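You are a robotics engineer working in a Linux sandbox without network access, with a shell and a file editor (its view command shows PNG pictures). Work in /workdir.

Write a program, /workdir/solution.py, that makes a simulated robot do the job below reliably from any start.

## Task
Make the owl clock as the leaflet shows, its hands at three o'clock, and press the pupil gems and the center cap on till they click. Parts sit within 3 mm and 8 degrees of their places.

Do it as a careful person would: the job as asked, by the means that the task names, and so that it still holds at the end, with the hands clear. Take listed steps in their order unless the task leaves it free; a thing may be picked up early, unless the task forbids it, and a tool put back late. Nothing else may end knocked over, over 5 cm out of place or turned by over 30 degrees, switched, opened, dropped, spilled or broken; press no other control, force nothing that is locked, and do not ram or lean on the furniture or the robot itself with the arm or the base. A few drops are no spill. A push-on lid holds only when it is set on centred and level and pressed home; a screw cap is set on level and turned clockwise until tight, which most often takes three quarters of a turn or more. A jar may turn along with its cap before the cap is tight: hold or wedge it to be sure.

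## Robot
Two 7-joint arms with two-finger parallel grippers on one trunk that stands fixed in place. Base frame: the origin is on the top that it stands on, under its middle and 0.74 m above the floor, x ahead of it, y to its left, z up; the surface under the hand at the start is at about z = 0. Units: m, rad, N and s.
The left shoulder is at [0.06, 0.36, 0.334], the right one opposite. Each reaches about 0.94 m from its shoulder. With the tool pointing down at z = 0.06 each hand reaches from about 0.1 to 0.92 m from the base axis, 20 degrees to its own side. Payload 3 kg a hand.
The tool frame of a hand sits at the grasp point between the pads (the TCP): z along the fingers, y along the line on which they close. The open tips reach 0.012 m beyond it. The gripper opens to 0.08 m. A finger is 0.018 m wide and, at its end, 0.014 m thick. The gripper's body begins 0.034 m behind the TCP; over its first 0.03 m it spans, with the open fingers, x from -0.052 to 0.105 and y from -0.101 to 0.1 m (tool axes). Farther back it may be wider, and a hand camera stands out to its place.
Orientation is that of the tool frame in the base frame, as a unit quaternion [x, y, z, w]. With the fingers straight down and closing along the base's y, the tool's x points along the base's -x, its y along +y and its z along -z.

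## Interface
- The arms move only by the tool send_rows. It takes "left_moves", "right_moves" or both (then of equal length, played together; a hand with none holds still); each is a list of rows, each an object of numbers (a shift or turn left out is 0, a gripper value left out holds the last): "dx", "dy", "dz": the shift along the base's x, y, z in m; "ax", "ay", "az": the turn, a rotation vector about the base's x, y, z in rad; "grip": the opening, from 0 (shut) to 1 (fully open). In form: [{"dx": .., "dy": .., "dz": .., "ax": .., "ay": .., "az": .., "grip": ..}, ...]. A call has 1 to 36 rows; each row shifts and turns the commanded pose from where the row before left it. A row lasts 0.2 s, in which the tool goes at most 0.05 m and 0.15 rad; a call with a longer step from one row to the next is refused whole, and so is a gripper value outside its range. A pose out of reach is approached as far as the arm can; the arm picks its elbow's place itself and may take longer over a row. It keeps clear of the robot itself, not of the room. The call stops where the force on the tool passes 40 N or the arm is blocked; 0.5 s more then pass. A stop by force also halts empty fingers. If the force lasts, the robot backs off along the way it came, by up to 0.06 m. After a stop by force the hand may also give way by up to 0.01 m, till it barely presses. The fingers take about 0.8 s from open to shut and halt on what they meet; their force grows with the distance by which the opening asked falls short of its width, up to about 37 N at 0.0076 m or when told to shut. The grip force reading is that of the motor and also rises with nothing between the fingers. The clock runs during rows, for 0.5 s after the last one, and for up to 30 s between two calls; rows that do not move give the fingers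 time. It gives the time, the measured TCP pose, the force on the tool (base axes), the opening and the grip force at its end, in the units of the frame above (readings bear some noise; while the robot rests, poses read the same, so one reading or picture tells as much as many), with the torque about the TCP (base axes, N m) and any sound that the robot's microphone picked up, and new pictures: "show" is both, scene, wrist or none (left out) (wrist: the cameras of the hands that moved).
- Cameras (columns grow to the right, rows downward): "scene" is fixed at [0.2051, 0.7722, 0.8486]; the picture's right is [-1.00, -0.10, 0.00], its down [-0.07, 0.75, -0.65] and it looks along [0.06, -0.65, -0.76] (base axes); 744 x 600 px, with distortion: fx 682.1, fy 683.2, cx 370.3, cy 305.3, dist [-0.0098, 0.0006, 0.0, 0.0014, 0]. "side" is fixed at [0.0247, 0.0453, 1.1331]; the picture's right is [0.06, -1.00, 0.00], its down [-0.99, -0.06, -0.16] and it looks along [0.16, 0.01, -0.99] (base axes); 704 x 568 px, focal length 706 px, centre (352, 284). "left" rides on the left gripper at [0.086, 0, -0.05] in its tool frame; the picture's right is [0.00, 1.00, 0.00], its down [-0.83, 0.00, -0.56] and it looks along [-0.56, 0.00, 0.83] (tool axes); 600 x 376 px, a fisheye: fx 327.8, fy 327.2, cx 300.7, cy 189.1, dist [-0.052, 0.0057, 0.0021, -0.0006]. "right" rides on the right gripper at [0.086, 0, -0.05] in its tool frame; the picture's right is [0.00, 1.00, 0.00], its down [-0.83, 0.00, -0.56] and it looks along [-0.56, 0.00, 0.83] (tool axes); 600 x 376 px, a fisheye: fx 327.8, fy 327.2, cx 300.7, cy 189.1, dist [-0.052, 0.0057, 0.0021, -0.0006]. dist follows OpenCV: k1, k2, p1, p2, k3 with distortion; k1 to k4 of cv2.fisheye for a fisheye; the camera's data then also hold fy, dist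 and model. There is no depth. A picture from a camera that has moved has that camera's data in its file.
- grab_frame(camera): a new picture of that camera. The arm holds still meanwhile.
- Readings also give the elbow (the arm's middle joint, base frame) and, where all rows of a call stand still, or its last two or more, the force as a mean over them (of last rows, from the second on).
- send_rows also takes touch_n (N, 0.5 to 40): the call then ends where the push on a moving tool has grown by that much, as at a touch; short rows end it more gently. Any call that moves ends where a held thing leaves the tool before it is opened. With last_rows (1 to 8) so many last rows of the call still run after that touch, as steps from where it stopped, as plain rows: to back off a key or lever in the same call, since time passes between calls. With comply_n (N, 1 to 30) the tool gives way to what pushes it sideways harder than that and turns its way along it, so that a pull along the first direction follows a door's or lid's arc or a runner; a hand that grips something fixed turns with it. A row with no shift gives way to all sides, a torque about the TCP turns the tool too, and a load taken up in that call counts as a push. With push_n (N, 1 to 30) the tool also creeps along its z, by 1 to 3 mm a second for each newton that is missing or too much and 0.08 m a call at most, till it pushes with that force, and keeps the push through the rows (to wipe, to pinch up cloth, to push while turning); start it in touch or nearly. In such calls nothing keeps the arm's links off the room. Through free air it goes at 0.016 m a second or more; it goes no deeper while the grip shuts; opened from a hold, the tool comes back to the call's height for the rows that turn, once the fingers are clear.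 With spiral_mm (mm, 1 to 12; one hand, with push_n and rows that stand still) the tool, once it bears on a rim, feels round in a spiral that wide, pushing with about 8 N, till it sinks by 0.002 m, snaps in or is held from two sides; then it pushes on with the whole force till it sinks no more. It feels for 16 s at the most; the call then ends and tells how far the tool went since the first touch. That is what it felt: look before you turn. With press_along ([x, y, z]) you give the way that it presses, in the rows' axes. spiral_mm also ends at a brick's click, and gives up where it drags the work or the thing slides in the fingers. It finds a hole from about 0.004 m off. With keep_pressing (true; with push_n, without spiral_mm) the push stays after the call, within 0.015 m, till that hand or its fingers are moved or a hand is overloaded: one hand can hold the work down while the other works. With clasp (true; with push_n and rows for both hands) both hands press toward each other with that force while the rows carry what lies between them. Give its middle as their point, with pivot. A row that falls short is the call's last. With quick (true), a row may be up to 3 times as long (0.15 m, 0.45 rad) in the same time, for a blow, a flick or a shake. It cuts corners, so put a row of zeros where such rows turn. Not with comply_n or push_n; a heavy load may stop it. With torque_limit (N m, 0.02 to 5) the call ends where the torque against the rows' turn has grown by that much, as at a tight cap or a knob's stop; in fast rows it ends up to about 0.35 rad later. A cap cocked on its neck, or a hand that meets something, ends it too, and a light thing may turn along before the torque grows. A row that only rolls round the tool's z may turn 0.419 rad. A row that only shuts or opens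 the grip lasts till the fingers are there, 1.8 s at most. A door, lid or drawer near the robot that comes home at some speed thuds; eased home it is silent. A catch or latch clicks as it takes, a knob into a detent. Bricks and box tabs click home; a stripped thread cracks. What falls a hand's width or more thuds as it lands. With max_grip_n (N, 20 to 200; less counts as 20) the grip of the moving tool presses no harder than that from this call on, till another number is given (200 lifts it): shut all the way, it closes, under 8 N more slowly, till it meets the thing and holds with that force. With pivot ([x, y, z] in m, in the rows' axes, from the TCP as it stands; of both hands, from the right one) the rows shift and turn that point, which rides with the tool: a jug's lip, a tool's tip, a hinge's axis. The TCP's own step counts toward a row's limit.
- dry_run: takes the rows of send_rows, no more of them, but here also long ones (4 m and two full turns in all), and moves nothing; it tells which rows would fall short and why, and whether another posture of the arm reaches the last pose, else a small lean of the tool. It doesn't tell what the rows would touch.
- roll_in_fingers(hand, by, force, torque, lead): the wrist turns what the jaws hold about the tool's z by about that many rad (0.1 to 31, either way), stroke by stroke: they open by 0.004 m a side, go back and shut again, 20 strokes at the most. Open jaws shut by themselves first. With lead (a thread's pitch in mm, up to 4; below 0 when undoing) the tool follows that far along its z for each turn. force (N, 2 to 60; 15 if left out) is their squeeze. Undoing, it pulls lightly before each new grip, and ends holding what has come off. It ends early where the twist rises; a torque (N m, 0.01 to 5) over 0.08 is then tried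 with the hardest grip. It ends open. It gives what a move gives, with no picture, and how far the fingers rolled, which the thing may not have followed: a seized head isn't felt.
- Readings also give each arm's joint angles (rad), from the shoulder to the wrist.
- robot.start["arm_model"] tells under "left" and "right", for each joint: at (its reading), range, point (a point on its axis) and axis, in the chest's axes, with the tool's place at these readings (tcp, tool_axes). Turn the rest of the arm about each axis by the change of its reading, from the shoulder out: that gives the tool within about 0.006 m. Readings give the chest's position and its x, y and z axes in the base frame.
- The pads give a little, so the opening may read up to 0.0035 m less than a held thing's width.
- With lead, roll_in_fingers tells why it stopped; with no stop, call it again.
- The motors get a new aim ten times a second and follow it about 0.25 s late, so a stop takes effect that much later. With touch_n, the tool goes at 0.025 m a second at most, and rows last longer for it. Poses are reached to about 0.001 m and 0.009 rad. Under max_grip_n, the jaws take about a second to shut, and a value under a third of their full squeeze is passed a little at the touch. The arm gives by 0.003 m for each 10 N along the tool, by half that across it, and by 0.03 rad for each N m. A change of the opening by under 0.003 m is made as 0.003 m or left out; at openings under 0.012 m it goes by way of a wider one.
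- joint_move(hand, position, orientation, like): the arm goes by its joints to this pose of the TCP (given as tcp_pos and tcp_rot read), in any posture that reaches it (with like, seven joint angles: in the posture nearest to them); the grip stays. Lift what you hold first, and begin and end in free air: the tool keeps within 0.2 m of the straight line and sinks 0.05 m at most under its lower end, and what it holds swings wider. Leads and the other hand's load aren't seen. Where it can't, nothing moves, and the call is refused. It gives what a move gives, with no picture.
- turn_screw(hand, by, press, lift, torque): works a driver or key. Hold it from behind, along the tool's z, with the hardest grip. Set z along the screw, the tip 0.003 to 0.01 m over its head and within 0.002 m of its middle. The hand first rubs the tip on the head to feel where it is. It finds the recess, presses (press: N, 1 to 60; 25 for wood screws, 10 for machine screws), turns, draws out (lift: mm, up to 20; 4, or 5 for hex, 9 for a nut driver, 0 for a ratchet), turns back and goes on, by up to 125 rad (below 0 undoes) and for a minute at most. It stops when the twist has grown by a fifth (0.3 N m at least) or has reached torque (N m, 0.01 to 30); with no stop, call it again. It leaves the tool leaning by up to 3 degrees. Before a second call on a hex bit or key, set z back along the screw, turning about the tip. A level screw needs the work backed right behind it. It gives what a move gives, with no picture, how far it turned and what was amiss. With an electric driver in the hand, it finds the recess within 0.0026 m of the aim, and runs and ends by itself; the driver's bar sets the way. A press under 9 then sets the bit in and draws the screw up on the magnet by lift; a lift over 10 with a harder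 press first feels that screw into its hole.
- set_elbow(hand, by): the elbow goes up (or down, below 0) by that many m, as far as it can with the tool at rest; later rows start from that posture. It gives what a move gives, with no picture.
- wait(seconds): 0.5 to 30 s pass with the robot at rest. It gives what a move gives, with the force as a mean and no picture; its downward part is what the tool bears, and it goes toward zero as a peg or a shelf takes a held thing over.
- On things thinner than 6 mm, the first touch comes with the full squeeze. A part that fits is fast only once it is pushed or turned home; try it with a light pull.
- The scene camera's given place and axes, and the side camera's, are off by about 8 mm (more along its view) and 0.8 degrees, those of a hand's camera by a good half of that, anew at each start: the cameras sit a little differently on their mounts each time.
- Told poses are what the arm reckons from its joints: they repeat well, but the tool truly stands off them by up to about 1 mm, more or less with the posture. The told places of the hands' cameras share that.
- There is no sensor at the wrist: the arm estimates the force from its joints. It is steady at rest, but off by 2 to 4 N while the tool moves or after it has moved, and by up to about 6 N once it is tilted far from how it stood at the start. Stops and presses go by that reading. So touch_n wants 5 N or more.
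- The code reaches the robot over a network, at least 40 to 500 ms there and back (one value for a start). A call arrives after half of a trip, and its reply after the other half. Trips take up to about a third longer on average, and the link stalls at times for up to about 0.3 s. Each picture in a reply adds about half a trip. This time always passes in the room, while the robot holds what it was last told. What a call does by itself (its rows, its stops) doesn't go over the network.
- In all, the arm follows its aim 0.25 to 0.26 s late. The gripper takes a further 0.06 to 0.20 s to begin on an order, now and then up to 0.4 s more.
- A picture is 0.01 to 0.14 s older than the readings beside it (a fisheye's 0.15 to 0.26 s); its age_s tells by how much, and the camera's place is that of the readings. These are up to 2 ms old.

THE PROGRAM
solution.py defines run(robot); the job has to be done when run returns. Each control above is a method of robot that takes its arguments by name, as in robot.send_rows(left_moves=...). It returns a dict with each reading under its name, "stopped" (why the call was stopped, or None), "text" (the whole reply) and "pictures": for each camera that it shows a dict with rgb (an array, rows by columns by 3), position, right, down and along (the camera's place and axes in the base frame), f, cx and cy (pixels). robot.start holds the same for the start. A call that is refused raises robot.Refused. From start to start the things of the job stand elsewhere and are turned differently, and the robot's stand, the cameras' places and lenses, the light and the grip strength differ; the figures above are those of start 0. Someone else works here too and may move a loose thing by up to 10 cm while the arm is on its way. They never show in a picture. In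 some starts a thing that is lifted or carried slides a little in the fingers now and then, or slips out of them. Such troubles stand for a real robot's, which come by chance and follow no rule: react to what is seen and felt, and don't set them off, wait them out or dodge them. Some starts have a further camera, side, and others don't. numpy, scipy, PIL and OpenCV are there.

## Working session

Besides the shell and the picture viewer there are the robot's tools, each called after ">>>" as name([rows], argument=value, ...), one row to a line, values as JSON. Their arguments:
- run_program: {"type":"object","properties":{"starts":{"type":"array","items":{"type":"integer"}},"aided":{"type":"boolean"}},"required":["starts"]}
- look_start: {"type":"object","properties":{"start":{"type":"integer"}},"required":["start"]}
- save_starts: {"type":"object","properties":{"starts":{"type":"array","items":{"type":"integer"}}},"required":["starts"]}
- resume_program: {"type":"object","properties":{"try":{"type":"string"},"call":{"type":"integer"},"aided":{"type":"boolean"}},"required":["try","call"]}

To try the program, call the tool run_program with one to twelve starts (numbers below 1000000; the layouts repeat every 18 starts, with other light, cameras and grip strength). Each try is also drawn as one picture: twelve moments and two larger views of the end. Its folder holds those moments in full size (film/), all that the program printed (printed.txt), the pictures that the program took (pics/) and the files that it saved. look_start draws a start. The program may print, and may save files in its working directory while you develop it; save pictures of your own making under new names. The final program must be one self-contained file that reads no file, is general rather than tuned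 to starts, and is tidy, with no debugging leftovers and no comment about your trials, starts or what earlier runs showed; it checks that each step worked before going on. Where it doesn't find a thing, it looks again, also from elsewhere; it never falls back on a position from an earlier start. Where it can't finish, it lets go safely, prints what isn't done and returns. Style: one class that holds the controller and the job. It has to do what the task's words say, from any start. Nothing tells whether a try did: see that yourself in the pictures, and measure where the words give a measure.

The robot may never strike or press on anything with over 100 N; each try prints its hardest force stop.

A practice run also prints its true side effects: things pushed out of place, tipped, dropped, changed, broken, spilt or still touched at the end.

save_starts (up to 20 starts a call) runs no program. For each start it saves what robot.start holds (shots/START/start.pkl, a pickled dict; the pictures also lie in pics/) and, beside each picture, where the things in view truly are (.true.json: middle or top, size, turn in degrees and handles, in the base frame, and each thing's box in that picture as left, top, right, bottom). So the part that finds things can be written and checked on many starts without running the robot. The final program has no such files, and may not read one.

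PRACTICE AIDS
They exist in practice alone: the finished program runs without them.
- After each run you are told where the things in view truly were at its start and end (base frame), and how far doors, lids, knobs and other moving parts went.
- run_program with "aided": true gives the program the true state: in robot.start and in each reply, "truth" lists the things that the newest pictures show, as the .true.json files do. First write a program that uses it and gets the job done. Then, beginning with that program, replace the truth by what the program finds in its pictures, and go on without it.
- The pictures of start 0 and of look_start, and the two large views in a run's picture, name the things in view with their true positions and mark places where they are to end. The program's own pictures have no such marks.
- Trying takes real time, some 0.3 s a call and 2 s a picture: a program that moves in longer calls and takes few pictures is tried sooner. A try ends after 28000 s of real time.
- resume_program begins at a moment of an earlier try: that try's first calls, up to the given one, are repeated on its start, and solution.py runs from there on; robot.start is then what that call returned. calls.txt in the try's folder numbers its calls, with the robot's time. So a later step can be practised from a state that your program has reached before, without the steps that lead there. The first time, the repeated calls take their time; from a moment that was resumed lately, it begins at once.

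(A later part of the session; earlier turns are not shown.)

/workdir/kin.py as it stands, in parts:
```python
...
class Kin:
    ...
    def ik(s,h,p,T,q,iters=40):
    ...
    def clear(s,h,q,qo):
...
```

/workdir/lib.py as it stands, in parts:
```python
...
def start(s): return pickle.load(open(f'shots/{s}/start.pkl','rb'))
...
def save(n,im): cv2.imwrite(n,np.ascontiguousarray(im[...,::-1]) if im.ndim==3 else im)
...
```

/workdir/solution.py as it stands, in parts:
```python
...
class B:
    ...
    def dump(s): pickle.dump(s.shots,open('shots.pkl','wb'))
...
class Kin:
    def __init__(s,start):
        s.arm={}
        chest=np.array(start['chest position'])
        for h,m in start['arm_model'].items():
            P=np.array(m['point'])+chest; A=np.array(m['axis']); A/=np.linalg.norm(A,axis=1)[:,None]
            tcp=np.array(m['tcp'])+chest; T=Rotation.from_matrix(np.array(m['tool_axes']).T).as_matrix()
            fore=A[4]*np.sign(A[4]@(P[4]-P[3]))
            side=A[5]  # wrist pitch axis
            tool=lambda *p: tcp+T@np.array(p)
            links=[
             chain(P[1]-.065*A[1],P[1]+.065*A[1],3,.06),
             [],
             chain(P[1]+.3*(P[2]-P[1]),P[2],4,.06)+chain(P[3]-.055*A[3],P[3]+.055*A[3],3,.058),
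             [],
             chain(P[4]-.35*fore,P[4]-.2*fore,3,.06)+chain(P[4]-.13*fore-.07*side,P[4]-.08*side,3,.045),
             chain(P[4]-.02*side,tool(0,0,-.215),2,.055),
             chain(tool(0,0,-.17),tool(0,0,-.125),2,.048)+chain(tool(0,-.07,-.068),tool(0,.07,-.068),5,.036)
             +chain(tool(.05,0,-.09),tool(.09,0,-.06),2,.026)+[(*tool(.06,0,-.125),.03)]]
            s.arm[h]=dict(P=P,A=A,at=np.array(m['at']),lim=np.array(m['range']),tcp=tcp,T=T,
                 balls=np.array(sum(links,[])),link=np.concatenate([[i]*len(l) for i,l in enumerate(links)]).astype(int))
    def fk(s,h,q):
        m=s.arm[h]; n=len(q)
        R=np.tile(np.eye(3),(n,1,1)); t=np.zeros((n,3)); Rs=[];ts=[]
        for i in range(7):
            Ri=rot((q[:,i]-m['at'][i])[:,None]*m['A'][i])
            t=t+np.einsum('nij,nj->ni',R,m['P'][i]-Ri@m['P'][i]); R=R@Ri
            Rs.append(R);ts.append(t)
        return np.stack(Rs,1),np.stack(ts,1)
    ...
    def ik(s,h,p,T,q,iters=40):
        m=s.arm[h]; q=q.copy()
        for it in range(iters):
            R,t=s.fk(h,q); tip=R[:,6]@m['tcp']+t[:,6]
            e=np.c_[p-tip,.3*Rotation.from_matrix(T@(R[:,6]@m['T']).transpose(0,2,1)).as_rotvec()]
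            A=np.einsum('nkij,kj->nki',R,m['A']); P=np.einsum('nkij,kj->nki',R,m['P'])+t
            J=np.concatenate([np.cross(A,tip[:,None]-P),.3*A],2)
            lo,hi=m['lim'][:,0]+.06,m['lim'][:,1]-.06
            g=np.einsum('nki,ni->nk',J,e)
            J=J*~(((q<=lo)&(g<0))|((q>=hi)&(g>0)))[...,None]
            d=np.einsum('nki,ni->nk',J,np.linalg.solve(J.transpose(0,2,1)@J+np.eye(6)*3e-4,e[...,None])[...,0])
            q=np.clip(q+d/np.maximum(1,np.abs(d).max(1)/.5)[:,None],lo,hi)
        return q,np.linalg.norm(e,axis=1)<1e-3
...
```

>>> run_program(starts=[5])

```text
start 5: the program ran to its end; ended at 107 s after 547 calls; force stops 0; side effects: none; picture: runs/004_start5/film.png
truly, at the start (base frame, m): owl clock body middle [0.325, 0.08, 0.036], turned -90.0 degrees; owl wing middle [0.439, 0.335, 0.014], turned 89.0 degrees; yellow eye disc middle [0.429, -0.072, 0.014], turned 125.0 degrees; owl foot middle [0.035, 0.223, 0.005], turned -54.0 degrees; owl wing middle [0.377, -0.233, 0.014], turned -157.0 degrees; teal eye disc middle [0.424, 0.256, 0.014], turned -7.0 degrees; owl foot middle [0.138, 0.24, 0.005], turned -41.0 degrees; owl beak middle [0.362, -0.114, 0.014], turned 178.0 degrees; hour hand middle [0.178, -0.049, 0.014], turned 102.0 degrees; minute hand middle [0.153, -0.135, 0.01], turned 50.0 degrees; pupil gem middle [0.31, 0.225, 0.016], turned -90.0 degrees; pupil gem middle [0.272, 0.269, 0.016], turned 77.0 degrees; center cap middle [0.32, -0.125, 0.016], turned -90.0 degrees; owl clock leaflet middle [0.596, 0.064, 0.133], turned -90.0 degrees; beige project board middle [0.325, 0.08, 0.005], turned -90.0 degrees
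truly, at the end (base frame, m): owl clock body middle [0.325, 0.08, 0.036], turned -90.0 degrees; owl wing middle [0.439, 0.335, 0.014], turned 89.0 degrees; yellow eye disc middle [0.429, -0.072, 0.014], turned 125.0 degrees; owl foot middle [0.035, 0.223, 0.005], turned -54.0 degrees; owl wing middle [0.377, -0.233, 0.014], turned -157.0 degrees; teal eye disc middle [0.424, 0.256, 0.014], turned -7.0 degrees; owl foot middle [0.138, 0.24, 0.005], turned -41.0 degrees; owl beak middle [0.362, -0.114, 0.014], turned 178.0 degrees; hour hand middle [0.178, -0.049, 0.014], turned 102.0 degrees; minute hand middle [0.153, -0.135, 0.01], turned 50.0 degrees; pupil gem middle [0.31, 0.225, 0.016], turned -90.0 degrees; pupil gem middle [0.272, 0.269, 0.016], turned 77.0 degrees; center cap middle [0.32, -0.125, 0.016], turned -90.0 degrees; owl clock leaflet middle [0.596, 0.064, 0.133], turned -90.0 degrees; beige project board middle [0.325, 0.08, 0.005], turned -90.0 degrees
[0.798, 0.241, 0.11, 2.468, -0.066, 0.438, 0.967] 17.6
right go [0.35 0.02 0.1 ] err [-0.1  0.8  0. ] rot [ 0.004 -0.002  0.   ] None [2.2, -0.1, 1.2] [0.798, 0.241, 0.113, 2.473, -0.065, 0.426, 0.965] 18.4
right go [0.36 0.04 0.1 ] err [ 0.3 -0.1  0. ] rot [ 0.     0.    -0.002] None [0.9, 0.4, 1.5] [0.806, 0.286, 0.112, 2.398, -0.07, 0.461, 0.979] 19.2
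wait [-0.1 -0.2 -0.1]
wait [-0.1 -0.1 -0.1]
right go [0.36 0.04 0.1 ] err [-0.1 -0.1 -0.1] rot [ 0.     0.    -0.002] None [0.9, 0.5, 1.6] [0.806, 0.284, 0.112, 2.4, -0.07, 0.459, 0.979] 22.8
right go [0.36 0.04 0.1 ] err [-0.1 -0.3  1. ] rot [ 0.002  0.    -0.002] None [1.0, 0.8, 1.3] [0.806, 0.283, 0.113, 2.4, -0.07, 0.463, 0.977] 23.6
right go [0.36 0.04 0.1 ] err [-0.2 -0.4 -0.4] rot [0.    0.    0.008] None [1.3, 1.2, 1.4] [0.805, 0.286, 0.113, 2.398, -0.072, 0.459, 0.97] 24.4
down [0.3606 0.0403 0.0934] [-0.004, 1.0, 0.0, 0.0] [0.3, 0.8, 0.6]
down [0.3607 0.0404 0.0873] [-0.004, 1.0, 0.0, 0.0] [0.6, 0.3, 0.7]
down [0.3604 0.0402 0.0815] [-0.004, 1.0, 0.0, 0.0] [1.0, 0.3, 1.1]
down [0.3604 0.0403 0.0756] [-0.004, 1.0, 0.001, 0.0] [0.5, 0.4, 0.8]
x [0.3605 0.0402 0.0757] [-0.004, 1.0, 0.001, 0.0] [0.6, 0.4, 0.8]
x [0.3604 0.0402 0.0757] [-0.004, 1.0, 0.0, 0.0] [0.6, 0.4, 0.7]
x [0.3617 0.0399 0.0761] [-0.004, 1.0, 0.0, 0.0] [0.8, 0.0, 0.4]
x [0.3616 0.0399 0.076 ] [-0.004, 1.0, 0.0, 0.0] [0.8, -0.1, 0.3]
x [0.3616 0.04   0.0761] [-0.004, 1.0, 0.0, 0.0] [0.8, -0.1, 0.3]
x [0.3616 0.0399 0.076 ] [-0.004, 1.0, 0.0, 0.0] [0.9, -0.1, 0.3]
right go [ 0.35 -0.2   0.1 ] err [ 0.3 -0.1 -0.8] rot [-0.002  0.     0.002] None [1.4, 0.7, 0.4] [0.511, -0.063, -0.007, 2.937, -0.005, 0.267, 0.508] 36.2
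0.65 0.0519 0.1 37.5
0.4 0.0321 0.1 38.9
0.22 0.018 0.1 40.0
0.0 0.0 29.0 41.4
1.0 0.0798 0.1 43.1
right go [ 0.4 -0.3  0.3] err [ 0.5 -0.4  0.7] rot [ 0.    -0.002  0.002] None [1.5, -0.1, 1.3] [0.368, -0.616, -0.192, 2.733, -0.129, 1.018, 0.279] 45.1
jm left [-1.57 -0.1   0.    0.8   0.    1.57  0.  ] [ 0.057 -0.006 -0.047  0.012 -0.009 -0.008  0.005] [-0.3 -0.1 -0.4] None 3.6 [-1.2, -1.7, -0.8]
time_s: 48.7
left_tcp_pos: [0.0601, 0.8099, 0.9373]
left_tcp_rot: [-0.641, 0.641, 0.298, 0.3]
left_ft_force: [-1.2, -1.7, -0.8]
left_wrist_torque: [0.4, -0.05, -0.09]
left_opening: 0.0801
left_grasp_force: 0.1
left_joint angles: [-1.513, -0.106, -0.047, 0.812, -0.009, 1.562, 0.005]
left_elbow: [0.05
jm right [0.7 0.  0.  2.2 0.  0.9 0.7] [-0.054  0.002  0.056 -0.003 -0.009  0.004  0.009] [0.1 0.3 0.1] None 1.9 [1.9, 0.2, 2.0]
```

```bash
cd /workdir; sed -n 3,16p runs/004_start5/printed.txt | cut -c1-130; cat > /tmp/k2.py <<'E'
import sys,time,pickle,re,collections; sys.path.insert(0,'/workdir')
from lib import start; from kin import *
np.set_printoptions(precision=3,suppress=True,linewidth=160)
K=Kin(start(5)); out,st=pickle.load(open('runs/004_start5/oracle.pkl','rb'))
rng=np.random.default_rng(0); h='right'; n=40
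P=np.repeat([o[0] for o in out],n,0);T=np.repeat([o[1] for o in out],n,0); lim=K.arm[h]['lim']
q,ok=K.ik(h,P,T,rng.uniform(lim[:,0],lim[:,1],(len(T),7)))
c=np.vstack([K.clear(h,q[i:i+2000],np.array(st['left_joint angles'])) for i in range(0,len(q),2000)]); v=np.where(ok,c[:,:3].min(1),-1).reshape(-1,n).max(1)
feas=np.array([0 if 'no clear' in o[4] else 1 if 'another' in o[4] else 2 if 'every row' in o[4] else 3 for o in out])
print(collections.Counter(feas))
for a in np.arange(-0.03,0.07,0.01):
    m=(v>=a)&(v<a+0.01); print('%.2f'%a,[int((feas[m]==k).sum()) for k in range(4)])
for i in np.argsort(-v):
    if feas[i]==0 and v[i]>0.02: print('X',out[i][0],round(out[i][2],2),out[i][3],round(v[i],3),re.search(r'1: ([^;]*)',out[i][4]).group(1))
for i in np.argsort(v):
    if feas[i]>0 and v[i]<-0.012: print('ok',out[i][0],round(out[i][2],2),out[i][3],round(v[i],3))
E
python3 /tmp/k2.py | head -50
```

```text
right go [ 0.35 -0.05  0.15] err [-0.2  0.4  0.7] rot None None [1.7, 0.6, 2.9] [0.738, -0.019, 0.082, 2.646, -0.002, 0.518, 0.822
right go [0.34 0.   0.1 ] err [ 0.5  0.5 -0.1] rot [ 0.002 -0.002  0.   ] None [2.0, 0.3, -0.1] [0.789, 0.197, 0.112, 2.545, -0.05
wait [ 0.4  0.2 -0.4]
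wait [ 0.4  0.2 -0.4]
right go [0.34 0.   0.1 ] err [0.5 0.2 0.4] rot [ 0.004 -0.002  0.   ] None [1.9, 0.2, -0.1] [0.787, 0.194, 0.112, 2.546, -0.054, 
right go [0.34 0.   0.1 ] err [-0.6 -0.2  0.3] rot [-0.006  0.002  0.   ] None [2.8, 1.3, -0.3] [0.791, 0.194, 0.112, 2.543, -0.05
right go [0.34 0.   0.1 ] err [ 0.4 -0.3 -0.6] rot [ 0.004 -0.002  0.   ] None [2.7, 1.8, 0.2] [0.787, 0.195, 0.112, 2.548, -0.054
right go [0.35 0.02 0.1 ] err [-0.6 -0.5 -0.2] rot [-0.008  0.002  0.   ] None [2.1, -1.0, 1.0] [0.799, 0.241, 0.112, 2.47, -0.068
wait [-0.4  0.1  0.1]
wait [-0.4  0.1  0.1]
right go [0.35 0.02 0.1 ] err [-0.5  0.   0.1] rot [ 0.004 -0.002  0.   ] None [2.0, -0.6, 0.7] [0.798, 0.239, 0.113, 2.477, -0.06
right go [0.35 0.02 0.1 ] err [ 0.8 -0.4 -0.1] rot [-0.006  0.002  0.   ] None [1.9, -0.7, 0.9] [0.798, 0.241, 0.11, 2.468, -0.066
right go [0.35 0.02 0.1 ] err [-0.1  0.8  0. ] rot [ 0.004 -0.002  0.   ] None [2.2, -0.1, 1.2] [0.798, 0.241, 0.113, 2.473, -0.06
right go [0.36 0.04 0.1 ] err [ 0.3 -0.1  0. ] rot [ 0.     0.    -0.002] None [0.9, 0.4, 1.5] [0.806, 0.286, 0.112, 2.398, -0.07,
Counter({np.int64(2): 224, np.int64(0): 219, np.int64(1): 57})
-0.03 [26, 4, 9, 0]
-0.02 [18, 1, 19, 0]
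-0.01 [19, 3, 20, 0]
0.00 [20, 3, 28, 0]
0.01 [27, 6, 23, 0]
0.02 [20, 8, 19, 0]
0.03 [5, 7, 25, 0]
0.04 [1, 13, 28, 0]
0.05 [1, 2, 14, 0]
0.06 [0, 4, 10, 0]
X [0.16  0.177 0.014] -2.31 -0.5 0.057 joint 6, 7 at its end (1 is at the shoulder)
X [0.09  0.208 0.014] 1.58 0.0 0.041 the arm would meet the robot's body
X [0.185 0.137 0.014] -1.9 -0.7 0.037 the arm would meet the robot's body
X [0.085 0.171 0.014] 2.9 0.25 0.036 the arm would meet the robot's body
X [0.126 0.178 0.014] -2.65 -0.7 0.034 the arm would meet the robot's body
X [ 0.037 -0.156  0.014] -2.57 -0.25 0.032 joint 4 at its end (1 is at the shoulder)
X [ 0.169 -0.188  0.014] 2.19 0.25 0.032 the arm would meet the robot's body
X [ 0.157 -0.225  0.014] -1.45 0.0 0.03 joint 4 at its end (1 is at the shoulder)
X [0.15  0.161 0.014] 3.03 -0.7 0.03 the arm would meet the robot's body
X [0.109 0.165 0.014] 0.15 0.25 0.029 the arm would meet the robot's body
X [ 0.185 -0.173  0.014] -1.51 -0.7 0.029 the arm would meet the robot's body
X [ 0.099 -0.151  0.014] -2.57 -0.7 0.026 the arm would meet the robot's body
X [ 0.188 -0.217  0.014] 2.14 0.0 0.026 the arm would meet the robot's body
X [ 0.124 -0.158  0.014] -2.68 -0.7 0.026 the arm would meet the robot's body
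X [0.157 0.18  0.014] -1.59 0.25 0.025 the arm would meet the robot's body
X [0.118 0.166 0.014] 0.96 -0.5 0.025 the arm would meet the robot's body
X [ 0.039 -0.139  0.014] -2.62 -0.7 0.024 the arm would meet the robot's body
X [0.089 0.194 0.014] 2.61 0.0 0.024 the arm would meet the robot's body
X [0.132 0.196 0.014] 0.2 -0.5 0.023 the arm would meet the robot's body
X [ 0.098 -0.19   0.014] 2.0 0.0 0.023 joint 4 at its end (1 is at the shoulder)
X [ 0.033 -0.168  0.014] 0.25 -0.5 0.023 the arm would meet the robot's body
X [ 0.056 -0.164  0.014] 2.16 0.25 0.023 joint 4 at its end (1 is at the shoulder)
X [ 0.085 -0.173  0.014] 3.09 0.25 0.022 joint 4 at its end (1 is at the shoulder)
X [0.075 0.165 0.014] -2.05 0.25 0.021 the arm would meet the robot's body
X [0.143 0.125 0.014] -2.11 -0.5 0.021 the arm would meet the robot's body
X [0.061 0.193 0.014] 2.49 0.0 0.021 the arm would meet the robot's body
X [ 0.113 -0.193  0.014] -2.93 0.0 0.02 joint 7 at its end (1 is at the shoulder)
ok [ 0.137 -0.124  0.014] -1.82 -0.5 -1.0
ok [0.096 0.056 0.014] 1.03 -0.25 -0.048
ok [ 0.105 -0.047  0.014] 0.56 0.0 -0.048
ok [ 0.081 -0.039  0.014] -2.96 0.0 -0.044
ok [0.09  0.069 0.014] 1.1 0.0 -0.042
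ok [0.124 0.047 0.014] 2.19 0.25 -0.041
ok [0.087 0.058 0.014] 2.74 0.25 -0.041
ok [0.143 0.034 0.014] -1.26 -0.25 -0.038
ok [0.063 0.094 0.014] 1.63 0.0 -0.037
ok [0.089 0.032 0.014] 2.99 0.0 -0.036
ok [0.043 0.092 0.014] 1.88 0.0 -0.035
ok [0.136 0.02  0.014] -2.69 -0.5 -0.034
```

```bash
cd /workdir
cat > /tmp/k3.py <<'E'
import sys,time,pickle,re,collections; sys.path.insert(0,'/workdir')
from lib import *
out,st=pickle.load(open('runs/004_start5/oracle.pkl','rb'))
ims=[]
for pis in ((-0.7,-0.5),(-0.25,0),(0.25,)):
    im=np.full((460,1300,3),255,np.uint8)
    f=lambda x,y:(int(650-y*2400),int(450-(x-0.02)*2300))
    for P,T,yaw,pi,t in out:
        if pi not in pis: continue
        c=(0,160,0) if 'every row' in t else (0,0,255) if 'another' in t else (255,0,0) if "robot's body" in t else (255,160,0) if 'other arm' in t else (0,0,0)
        d=T[:2,0]/np.linalg.norm(T[:2,0])*0.008
        cv2.circle(im,f(*P[:2]),4,c,-1); cv2.line(im,f(*P[:2]),f(*(P[:2]+d)),c,2)
    for y in np.arange(-0.25,0.26,0.05): cv2.putText(im,'%.2f'%y,f(0.02,y),0,0.5,(0,0,0))
    for x in (0.05,0.1,0.15,0.2): cv2.putText(im,'%.2f'%x,f(x,0.27),0,0.5,(0,0,0))
    ims.append(im)
save('/tmp/v/a.png',np.vstack(ims))
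E
python3 /tmp/k3.py
```

```text
(no output)
```

View /tmp/v/a.png

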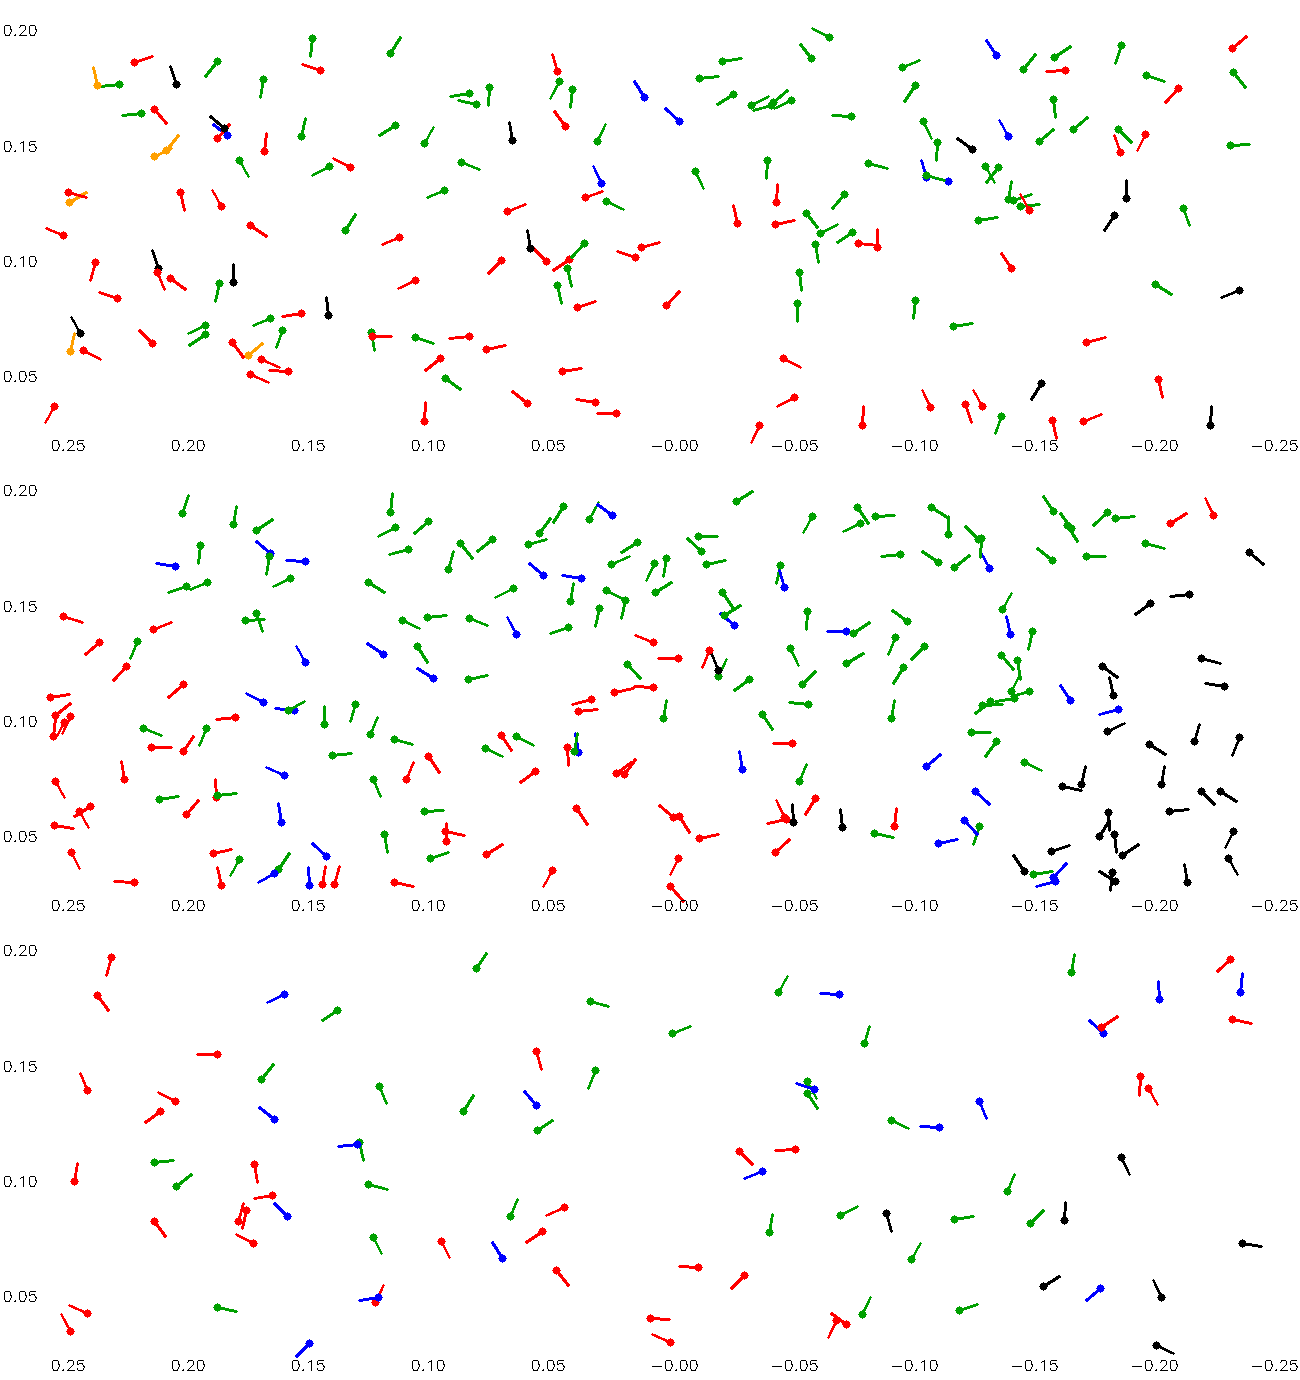

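```bash
cd /workdir
python3 -c "
from lib import *
S=pickle.load(open('runs/004_start5/shots.pkl','rb'))
ims=[cv2.convertScaleAbs(cv2.resize(S[i]['cam']['rgb'][230:376,130:470][::-1,::-1],None,fx=2.4,fy=2.4,interpolation=cv2.INTER_CUBIC),alpha=1.8) for i in range(4)]
a=np.vstack([np.hstack(ims[:2]),np.hstack(ims[2:])])
im=start(6)['pictures']['scene']['rgb'][20:280,0:290]
b=cv2.resize(im,(780,700),interpolation=cv2.INTER_CUBIC)
c=cv2.resize(S[5]['cam']['rgb'],(a.shape[1]-780,700))
save('/tmp/v/a.png',np.vstack([a,np.hstack([b,c])]))
"
```

```text
(no output)
```

View /tmp/v/a.png

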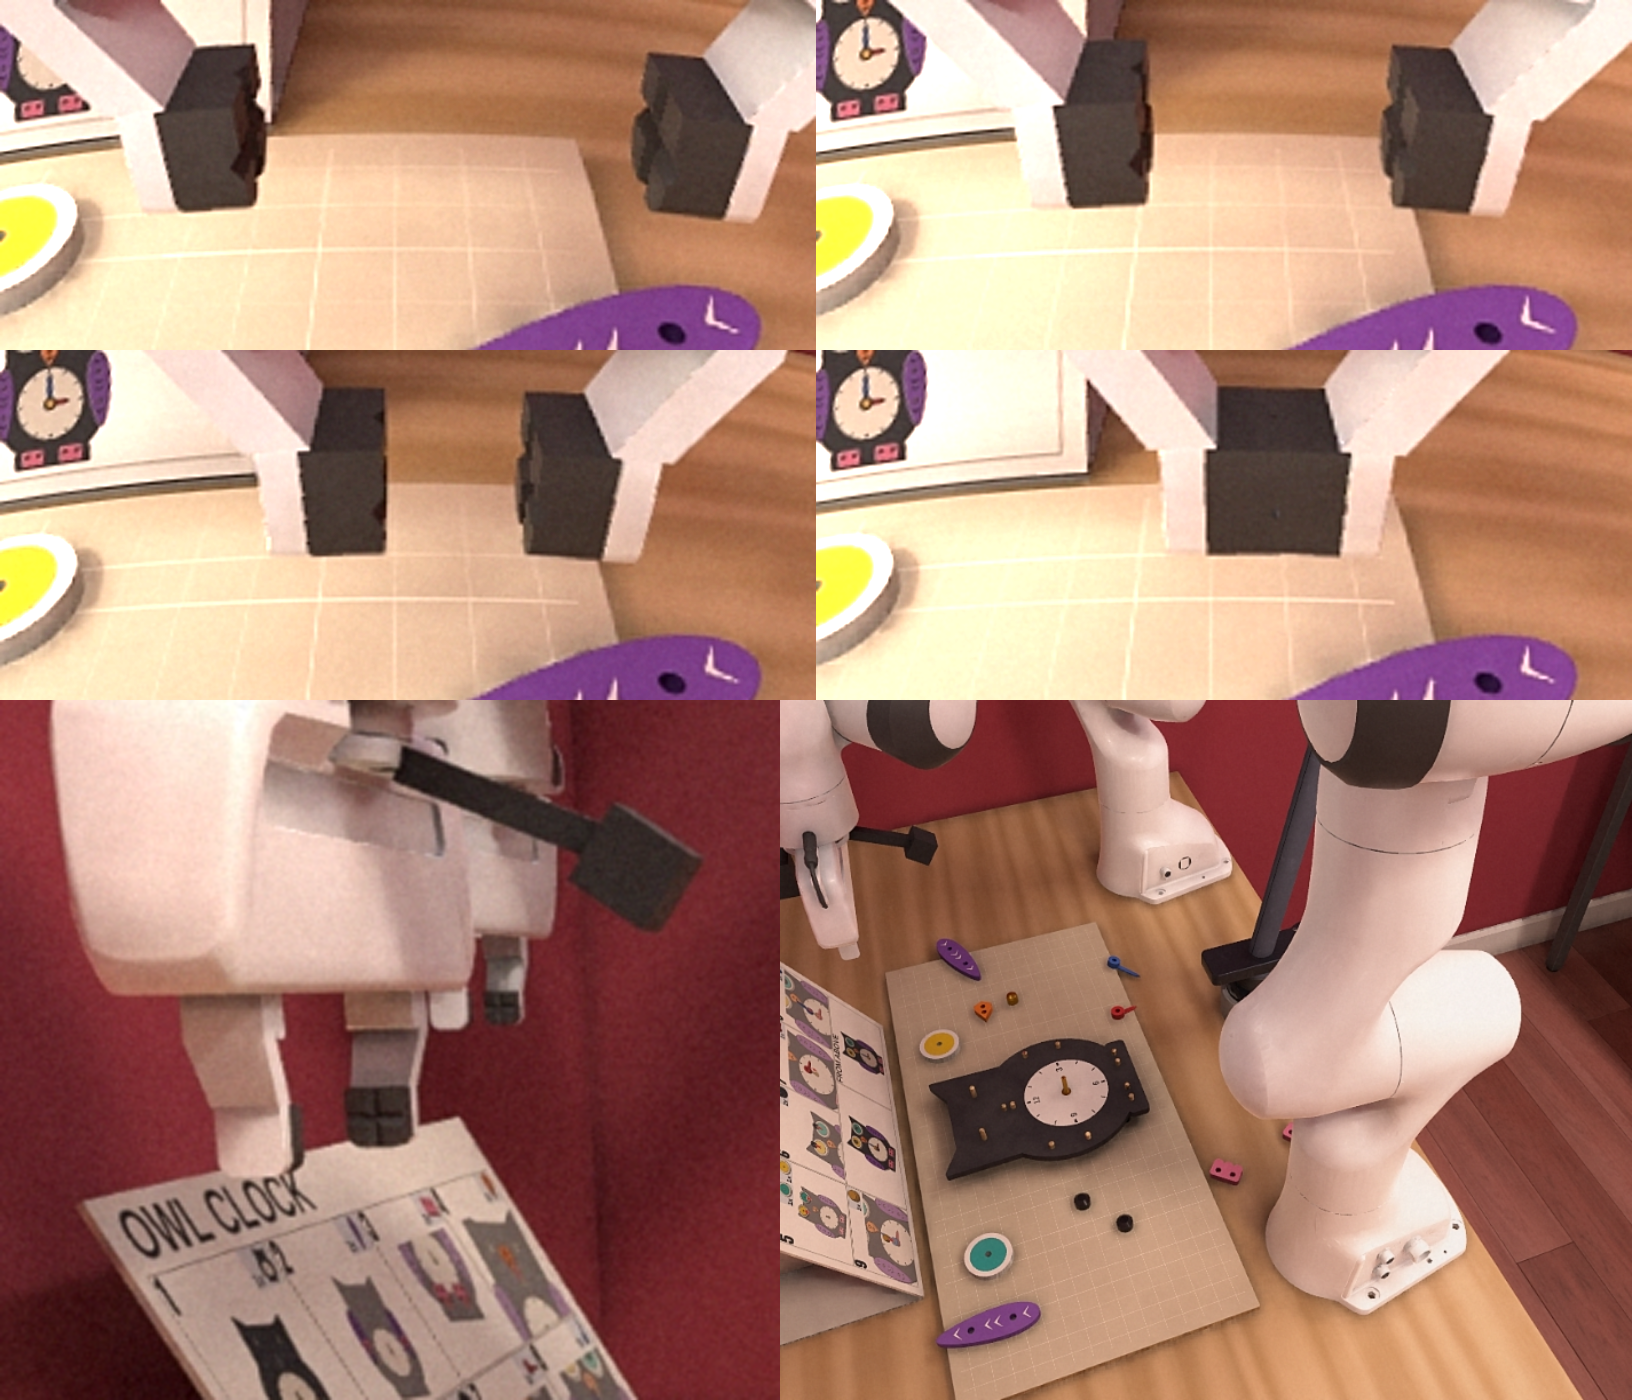

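```bash
cd /workdir; mkdir -p src
cat > src/10_head.py <<'E'
"""Builds the owl clock of the leaflet, part by part, with two arms and their hand cameras."""
from types import SimpleNamespace as Record

import cv2
import numpy as np
from scipy.optimize import least_squares
from scipy.sparse.csgraph import shortest_path
from scipy.spatial.transform import Rotation

MM = 0.001
UP = np.array([0.0, 0.0, 1.0])
HANDS = ("left", "right")

# The robot: tool axes with the fingers down, and the hand camera in the tool frame.
DOWN = np.diag([-1.0, 1.0, -1.0])
LENS = np.array([0.086, 0.0, -0.05])
GAZE = np.array([-0.562, 0.0, 0.827])
FULL_OPENING = 0.08
TRAVEL_HEIGHT = 0.10
E
cat > src/30_class.py <<'E'


class OwlClock:
    """Moves the arms, reads the pictures and does the job."""

    def __init__(self, robot):
        self.robot = robot
        self.state = robot.start
        self.random = np.random.default_rng(0)
        self.arms = {hand: self.arm_model(hand) for hand in HANDS}
        self.aim = {hand: self.tool(hand) for hand in HANDS}
        self.mount = {hand: np.zeros(6) for hand in HANDS}
        self.active = None
        self.owl = None
        self.leaflet = (-1.0, 1.0)
E
cat > src/40_geom.py <<'E'

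    # ------------------------------------------------------------------ poses

    @staticmethod
    def pose(place=(0, 0, 0), axes=np.eye(3)):
        """The 4 x 4 pose with this origin and these axes."""
        pose = np.eye(4)
        pose[:3, :3], pose[:3, 3] = axes, place
        return pose

    @staticmethod
    def turn(x=0.0, y=0.0, z=0.0):
        return Rotation.from_rotvec([x, y, z]).as_matrix()

    @staticmethod
    def placed(pose, points):
        return np.asarray(points) @ pose[:3, :3].T + pose[:3, 3]

    @staticmethod
    def heading(pose):
        return np.arctan2(pose[1, 0], pose[0, 0])

    @staticmethod
    def lean(pose):
        return np.arccos(np.clip(pose[2, 2], -1, 1))

    def moved(self, pose, shift, turn=(0, 0, 0)):
        """The pose shifted along, and turned on the spot about, the base's axes."""
        return self.pose(pose[:3, 3] + shift, self.turn(*turn) @ pose[:3, :3])

    @staticmethod
    def offset(start, end):
        """The shift and the turn, in base axes, that lead from one pose to another."""
        return np.r_[end[:3, 3] - start[:3, 3], Rotation.from_matrix(end[:3, :3] @ start[:3, :3].T).as_rotvec()]
E
cat > src/50_arm.py <<'E'

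    # ------------------------------------------------------------------ the arms' geometry

    @staticmethod
    def balls(start, end, count, radius):
        return [(*centre, radius) for centre in np.linspace(start, end, count)]

    @staticmethod
    def other(hand):
        return HANDS[hand == "left"]

    def arm_model(self, hand):
        """Joint axes of an arm, and balls that cover its links."""
        told = self.robot.start["arm_model"][hand]
        chest = np.array(self.robot.start["chest position"])
        point, axis = np.array(told["point"]) + chest, np.array(told["axis"])
        axis /= np.linalg.norm(axis, axis=1)[:, None]
        tool = self.pose(told["tcp"] + chest, Rotation.from_matrix(np.array(told["tool_axes"]).T).as_matrix())
        shoulder, upper, elbow, wrist = point[1:5]
        fore = axis[4] * np.sign(axis[4] @ (wrist - elbow))
        x, y = shoulder[:2]

        def on_tool(start, end, count, radius):
            return self.balls(*self.placed(tool, [start, end]), count, radius)

        links = {
            0: self.balls(shoulder - 0.065 * axis[1], shoulder + 0.065 * axis[1], 3, 0.06),
            2: self.balls(0.7 * shoulder + 0.3 * upper, upper, 4, 0.06)
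            + self.balls(elbow - 0.055 * axis[3], elbow + 0.055 * axis[3], 3, 0.058),
            4: self.balls(wrist - 0.35 * fore, wrist - 0.2 * fore, 3, 0.06)
            + self.balls(wrist - 0.13 * fore, wrist, 3, 0.045),
            5: self.balls(wrist - 0.07 * axis[5], wrist + 0.07 * axis[5], 3, 0.05)
            + on_tool((0, 0, -0.215), (0, 0, -0.215), 1, 0.055),
            6: on_tool((0, 0, -0.17), (0, 0, -0.125), 2, 0.048) + on_tool((0, -0.07, -0.068), (0, 0.07, -0.068), 5, 0.036)
            + on_tool((0.055, 0, -0.11), (0.092, 0, -0.06), 3, 0.024),
        }
        base = (self.balls((x, y, 0.1), (x, y, 0.27), 4, 0.06) + self.balls((x, y, 0.02), (x - 0.08, y, 0.06), 2, 0.078)
                + self.balls((x - 0.11, y - 0.05, 0), (x - 0.11, y + 0.05, 0), 2, 0.045))
        return Record(point=point, axis=axis, tool=tool, rest=np.array(told["at"]), range=np.array(told["range"]),
                      balls=np.vstack(list(links.values())), base=np.array(base),
                      link=np.concatenate([[joint] * len(balls) for joint, balls in links.items()]))

    def link_poses(self, hand, angles):
        """How far each link has moved from its start, for many postures at once: turns and shifts."""
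        arm = self.arms[hand]
        turn, shift, turns, shifts = np.tile(np.eye(3), (len(angles), 1, 1)), np.zeros((len(angles), 3)), [], []
        for joint in range(7):
            own = Rotation.from_rotvec((angles[:, joint] - arm.rest[joint])[:, None] * arm.axis[joint]).as_matrix()
            shift = shift + np.einsum("nij,nj->ni", turn, arm.point[joint] - own @ arm.point[joint])
            turn = turn @ own
            turns.append(turn)
            shifts.append(shift)
        return np.stack(turns, 1), np.stack(shifts, 1)

    def tool_at(self, hand, angles):
        turns, shifts = self.link_poses(hand, angles[None])
        return self.pose(shifts[0, 6], turns[0, 6]) @ self.arms[hand].tool

    def solve(self, hand, poses, angles, steps=40):
        """Joint angles for many tool poses, by damped steps from the given ones, and which of them arrive."""
        arm = self.arms[hand]
        low, high = arm.range[:, 0] + 0.05, arm.range[:, 1] - 0.05
        for _ in range(steps):
            turns, shifts = self.link_poses(hand, angles)
            tip = turns[:, 6] @ arm.tool[:3, 3] + shifts[:, 6]
            twist = Rotation.from_matrix(poses[:, :3, :3] @ (turns[:, 6] @ arm.tool[:3, :3]).transpose(0, 2, 1))
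            error = np.c_[poses[:, :3, 3] - tip, 0.3 * twist.as_rotvec()]
            axes = np.einsum("nkij,kj->nki", turns, arm.axis)
            levers = tip[:, None] - np.einsum("nkij,kj->nki", turns, arm.point) - shifts
            slope = np.concatenate([np.cross(axes, levers), 0.3 * axes], 2)
            pull = np.einsum("nki,ni->nk", slope, error)
            slope *= ~((angles <= low) & (pull < 0) | (angles >= high) & (pull > 0))[..., None]
            step = (slope @ np.linalg.solve(slope.transpose(0, 2, 1) @ slope + 3e-4 * np.eye(6), error[..., None]))[..., 0]
            angles = np.clip(angles + step / np.maximum(1, 2 * np.abs(step).max(1))[:, None], low, high)
        return angles, np.linalg.norm(error, axis=1) < MM

    def covering(self, hand, angles):
        """The balls that cover an arm (x, y, z, radius), for many postures."""
        arm = self.arms[hand]
        turns, shifts = self.link_poses(hand, angles)
        centres = np.einsum("nkij,kj->nki", turns[:, arm.link], arm.balls[:, :3]) + shifts[:, arm.link]
        return np.concatenate([centres, np.tile(arm.balls[:, 3:], (len(angles), 1, 1))], 2)

    def clearance(self, hand, angles, idle=None, floor=-0.03):
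        """The arm's distance from the robot, the leaflet, the walls and the level `floor`, for many postures."""
        def gap(these, those):
            apart = np.linalg.norm(these[:, :, None, :3] - those[..., None, :, :3], axis=-1)
            return (apart - these[:, :, None, 3] - those[..., None, :, 3]).min((1, 2))

        arm, partner = self.arms[hand], self.other(hand)
        balls = self.covering(hand, angles).astype(np.float32)
        idle = self.joints(partner) if idle is None else idle
        mast = (self.balls((0, 0, 0.025), (0, 0, 0.025), 1, 0.05) + self.balls((0.05, 0, 0.088), (-0.08, 0, 0.088), 5, 0.028)
                + self.balls((0, 0, 0.12), (-0.13, 0, 0.83), 16, 0.026) + self.balls((-0.13, -0.08, 0.88), (-0.13, 0.08, 0.88), 3, 0.07))
        around = np.vstack([mast, self.arms[partner].base, self.covering(partner, idle[None])[0]]).astype(np.float32)
        x, y, z, radius = balls.transpose(2, 0, 1)
        leaflet = np.maximum(0.808 * (LEAFLET_FOOT - x) + 0.589 * z, np.maximum(self.leaflet[0] - y, y - self.leaflet[1]))
        walls = np.minimum(np.minimum(ROOM_DEPTH - x, y - self.wall), np.maximum(0.46 - x, 0.68 - z))
        room = np.minimum(np.minimum(leaflet, walls) + 0.02, z - floor) - radius
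        return np.min([gap(balls[:, arm.link > 0], around), gap(balls[:, arm.link >= 4], arm.base),
                       gap(balls[:, arm.link >= 5], balls[:, arm.link <= 2]), room[:, arm.link > 0].min(1)], 0)

    def rest_posture(self, hand):
        """The arm drawn up and turned away from the work, as far as the wall lets it."""
        for away in (-1.5, -0.7, 0.0):
            angles = np.array([away, -0.3, 0.0, 1.3, 0.0, 0.9, 0.0])
            balls = self.covering(hand, angles[None])[0]
            if (balls[:, 1] - balls[:, 3]).min() > self.wall + 0.05:
                break
        return angles

    def strain(self, hand, angles):
        """How awkward postures are: twisted, near a joint's end, or near something."""
        arm = self.arms[hand]
        spare = np.minimum(angles - arm.range[:, 0], arm.range[:, 1] - angles)
        room = self.clearance(hand, angles, self.rest_posture(self.other(hand)))
        cost = (angles ** 2 @ [0.03, 0.05, 0.2, 0, 0.15, 0, 0.01] + 4 * np.maximum(0.25 - spare, 0).sum(1)
                + 70 * np.maximum(0.055 - room, 0))
        return np.where(room > 0.018, cost, np.inf)

    def postures(self, hand, poses, seeds=8):
        """The easiest posture for each tool pose, and its strain: infinite where there is none."""
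        arm, count = self.arms[hand], len(poses)
        poses = np.repeat(poses, seeds, 0)
        side = arm.axis[0, 2]
        bearing = np.arctan2(*(poses[:, :3, 3] - arm.point[0]).T[1::-1])
        roll = side * (bearing - np.arctan2(-poses[:, 0, 1], poses[:, 1, 1]))
        start = np.tile([0.0, 0.2, 0.0, 2.4, 0.0, 0.5, 0.0], (len(poses), 1))
        start[:, 0], start[:, 6] = side * bearing, (roll + 1.25 * np.pi) % (2 * np.pi) - 1.25 * np.pi
        spread = np.tile(np.linspace(0, 1.3, seeds), count)[:, None] * [0.8, 0.4, 1, 0.2, 1.6, 0.4, 1.6]
        angles, arrived = self.solve(hand, poses, np.clip(start + spread * self.random.normal(size=start.shape), *arm.range.T))
        cost = np.full(len(poses), np.inf)
        if arrived.any():
            cost[arrived] = self.strain(hand, angles[arrived])
        best = cost.reshape(count, seeds).argmin(1) + seeds * np.arange(count)
        return angles[best], cost[best]
E
cat > src/60_move.py <<'E'

    # ------------------------------------------------------------------ moving

    def tool(self, hand):
        return self.pose(self.state[hand + "_tcp_pos"], Rotation.from_quat(self.state[hand + "_tcp_rot"]).as_matrix())

    def joints(self, hand):
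        return np.array(self.state[hand + "_joint angles"])

    def opening(self, hand):
        return self.state[hand + "_opening"]

    def rows(self, hand, goal, stride=0.04):
        """Rows that lead the commanded pose straight to the goal."""
        way = self.offset(self.aim[hand], goal)
        count = int(min(36, max(np.linalg.norm(way[:3]) / stride, np.linalg.norm(way[3:]) / 0.12) + 1))
        return [dict(zip(("dx", "dy", "dz", "ax", "ay", "az"), map(float, way / count)))] * count

    def send(self, hand, rows, goal=None, **options):
        """Plays rows; true if they ran through and the tool stands at the goal."""
        self.state = self.robot.send_rows(**{hand + "_moves": rows}, **options)
        arrived = (goal is not None and not self.state["stopped"]
                   and np.linalg.norm(self.offset(self.tool(hand), goal) * [1, 1, 1, 0.1, 0.1, 0.1]) < 4 * MM)
        self.aim[hand] = goal if arrived else self.tool(hand)
        return arrived

    def glide(self, hand, goal, stride=0.04, **options):
        return self.send(hand, self.rows(hand, goal, stride), goal, **options)

    def jaws(self, hand, width, **options):
        self.send(hand, [{"grip": float(np.clip(width / FULL_OPENING, 0, 1))}], self.aim[hand], **options)

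    def route(self, hand, goal):
        """Postures that lead the arm to the goal on clear straight lines in joint space, or None."""
        start = self.joints(hand)
        ends = np.array([start, goal])
        lifted = [self.moved(self.tool_at(hand, angles), shift) for angles in ends
                  for shift in ((0, 0, 0.06), (0.05, 0, 0.15), (0.12, 0, 0.1))]
        near = self.solve(hand, np.array(lifted), np.repeat(ends, 3, 0))[0]
        between = start + (goal - start) * self.random.uniform(0, 1, (150, 7)) + self.random.normal(0, 0.4, (150, 7)) - [0, 0.3, 0, 0.3, 0, 0, 0]
        nodes = np.vstack([ends, near, np.clip(between, *(self.arms[hand].range + [0.1, -0.1]).T)])
        room = self.clearance(hand, nodes, floor=0.05)
        needed = min(0.03, room[0] - 0.004, room[1] - 0.004)
        nodes = nodes[room > needed]
        length = np.linalg.norm((nodes[:, None] - nodes) * [1, 1, 1, 1, 0.5, 0.5, 0.2], axis=2) + 0.5
        lowest = min(TRAVEL_HEIGHT, self.tool(hand)[2, 3], self.tool_at(hand, goal)[2, 3]) - 0.012
        for _ in range(300):
            distance, previous = shortest_path(length, indices=1, return_predecessors=True)
            if np.isinf(distance[0]):
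                break
            path = [0]
            while path[-1] != 1:
                path.append(previous[path[-1]])
            for a, b in zip(path, path[1:]):
                line = np.linspace(nodes[a], nodes[b], int(12 * length[a, b]))
                turns, shifts = self.link_poses(hand, line)
                height = (turns[:, 6] @ self.arms[hand].tool[:3, 3] + shifts[:, 6])[:, 2]
                if self.clearance(hand, line, floor=0.05).min() < needed or height.min() < lowest:
                    length[a, b] = length[b, a] = np.inf
                    break
            else:
                return nodes[path[1:]]
        return None

    def swing(self, hand, goal):
        """Takes the arm to a posture through free air; false if the robot finds no way there."""
        for _ in range(3):
            path = self.route(hand, goal)
            if path is None:
                continue
            try:
                for node in path:
                    start = self.joints(hand)
                    pieces = int(np.abs((node - start) * [1, 1, 1, 1, 0.7, 0.7, 0.2]).max() / 1.1) + 1
                    for angles in np.linspace(start, node, pieces + 1)[1:]:
                        pose = self.tool_at(hand, angles)
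                        self.state = self.robot.joint_move(
                            hand=hand, position=pose[:3, 3].tolist(), like=angles.tolist(),
                            orientation=Rotation.from_matrix(pose[:3, :3]).as_quat().tolist())
                        self.aim[hand] = self.tool(hand) if self.state["stopped"] else pose
                        if self.state["stopped"]:
                            return False
                return True
            except self.robot.Refused as refusal:
                self.trace("refused", refusal)
        return False

    def rise(self, hand):
        """Lifts the tool straight up to the height at which it travels."""
        if self.aim[hand][2, 3] < TRAVEL_HEIGHT - 0.005:
            self.glide(hand, self.moved(self.aim[hand], UP * (TRAVEL_HEIGHT - self.aim[hand][2, 3])), 0.025)

    def park(self, hand):
        self.rise(hand)
        if np.abs(self.joints(hand) - self.rest_posture(hand)).max() > 0.3:
            self.swing(hand, self.rest_posture(hand))

    def travel(self, hand, angles):
        """Brings this arm to a posture, with the other one out of its way."""
        self.park(self.other(hand))
        self.active = hand
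        self.rise(hand)
        return self.swing(hand, angles)
E
cat > /tmp/g1.py <<'E'
import pickle,time
LEAFLET_FOOT=0.495; ROOM_DEPTH=0.68
class Dev(OwlClock):
    def trace(s,*a): print('%.0f'%s.state['time_s'],*a)
    def shot(s,h,tag):
        s.state=s.robot.wait(seconds=0.5)
        r=s.robot.grab_frame(camera=h)
        s.shots.append(dict(cam=r['pictures'][h],hand=h,tag=tag,tool=s.tool(h),opening=s.opening(h),truth=r.get('truth')))
    def view(s,hands,P,dist,yaws,pitches,tag):
        poses=[]
        for y in yaws:
            for p in pitches:
                R=s.turn(z=y)@DOWN@s.turn(y=p); poses.append(s.pose(P-R@(GAZE*dist+LENS),R))
        poses=np.array(poses); opts=[]
        for h in hands:
            q,c=s.postures(h,poses); c=c+np.where(poses[:,2,3]<0.07,np.inf,0)+(0 if h==s.active else 1)
            opts+=[(c[i],h,q[i],i) for i in range(len(c)) if np.isfinite(c[i])]
        for c,h,q,i in sorted(opts,key=lambda o:o[0])[:3]:
            t=time.time(); ok=s.travel(h,q)
            s.trace(tag,h,round(c,2),np.round(q,2),ok,'dq %.2f'%np.abs(s.joints(h)-q).max(),s.state['stopped'],round(time.time()-t,1))
            if ok: s.shot(h,tag); return s.heading(poses[i]@s.pose(axes=DOWN))
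        s.trace(tag,'NO VIEW',len(opts))
    def main(s):
        s.shots=[]; T=s.robot.start['truth']; s.T=T
        body=[t for t in T if 'body' in t['name']][0]; c=np.array(body['centre'])
        s.wall=c[1]-0.71
        for h in HANDS: s.glide(h,s.pose([0.42,0.3*np.sign(s.arms[h].point[0,1]),0.36],DOWN))
        for h in HANDS:
            sg=np.sign(s.arms[h].point[0,1])
            s.view([h],np.array([0.32,c[1],0]),0.42,[0,-sg*0.5],[0.45],'survey')
            s.view([h],np.array([0.32,c[1]+sg*0.25,0]),0.42,[0,-sg*0.5,sg*0.5],[0.45],'survey')
            s.view([h],np.array([0.12,-sg*0.12,0]),0.35,[sg*np.pi/2,-sg*np.pi/2],[0.45],'survey')
            D=c+[-0.034,0,0]
            for y,d,p in ((0,0.22,0.35),(1.3,0.15,0.1),(-1.3,0.15,0.1),(-sg*2.3,0.2,0.3)):
                s.view([h],D,d,[y-0.3,y,y+0.3],[p,p+0.2],'dial')
        for t in sorted(T,key=lambda t:t['centre'][1]):
            if any(k in t['name'] for k in('body','leaflet','board')): continue
            P=np.array(t['centre'])
            y=s.view(HANDS,P,0.17,np.arange(-3,3.2,0.5),[0.1,0.35,0.6],t['name'])
            if y is not None: s.view(HANDS,P,0.15,np.r_[y+np.arange(1,2.2,0.3),y-np.arange(1,2.2,0.3)],[0,0.2],t['name'])
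        pickle.dump((s.shots,T),open('shots.pkl','wb'))
def run(robot): Dev(robot).main()
E
cat src/*.py /tmp/g1.py > solution.py; python3 -c "import solution"
```

```text
(no output)
```

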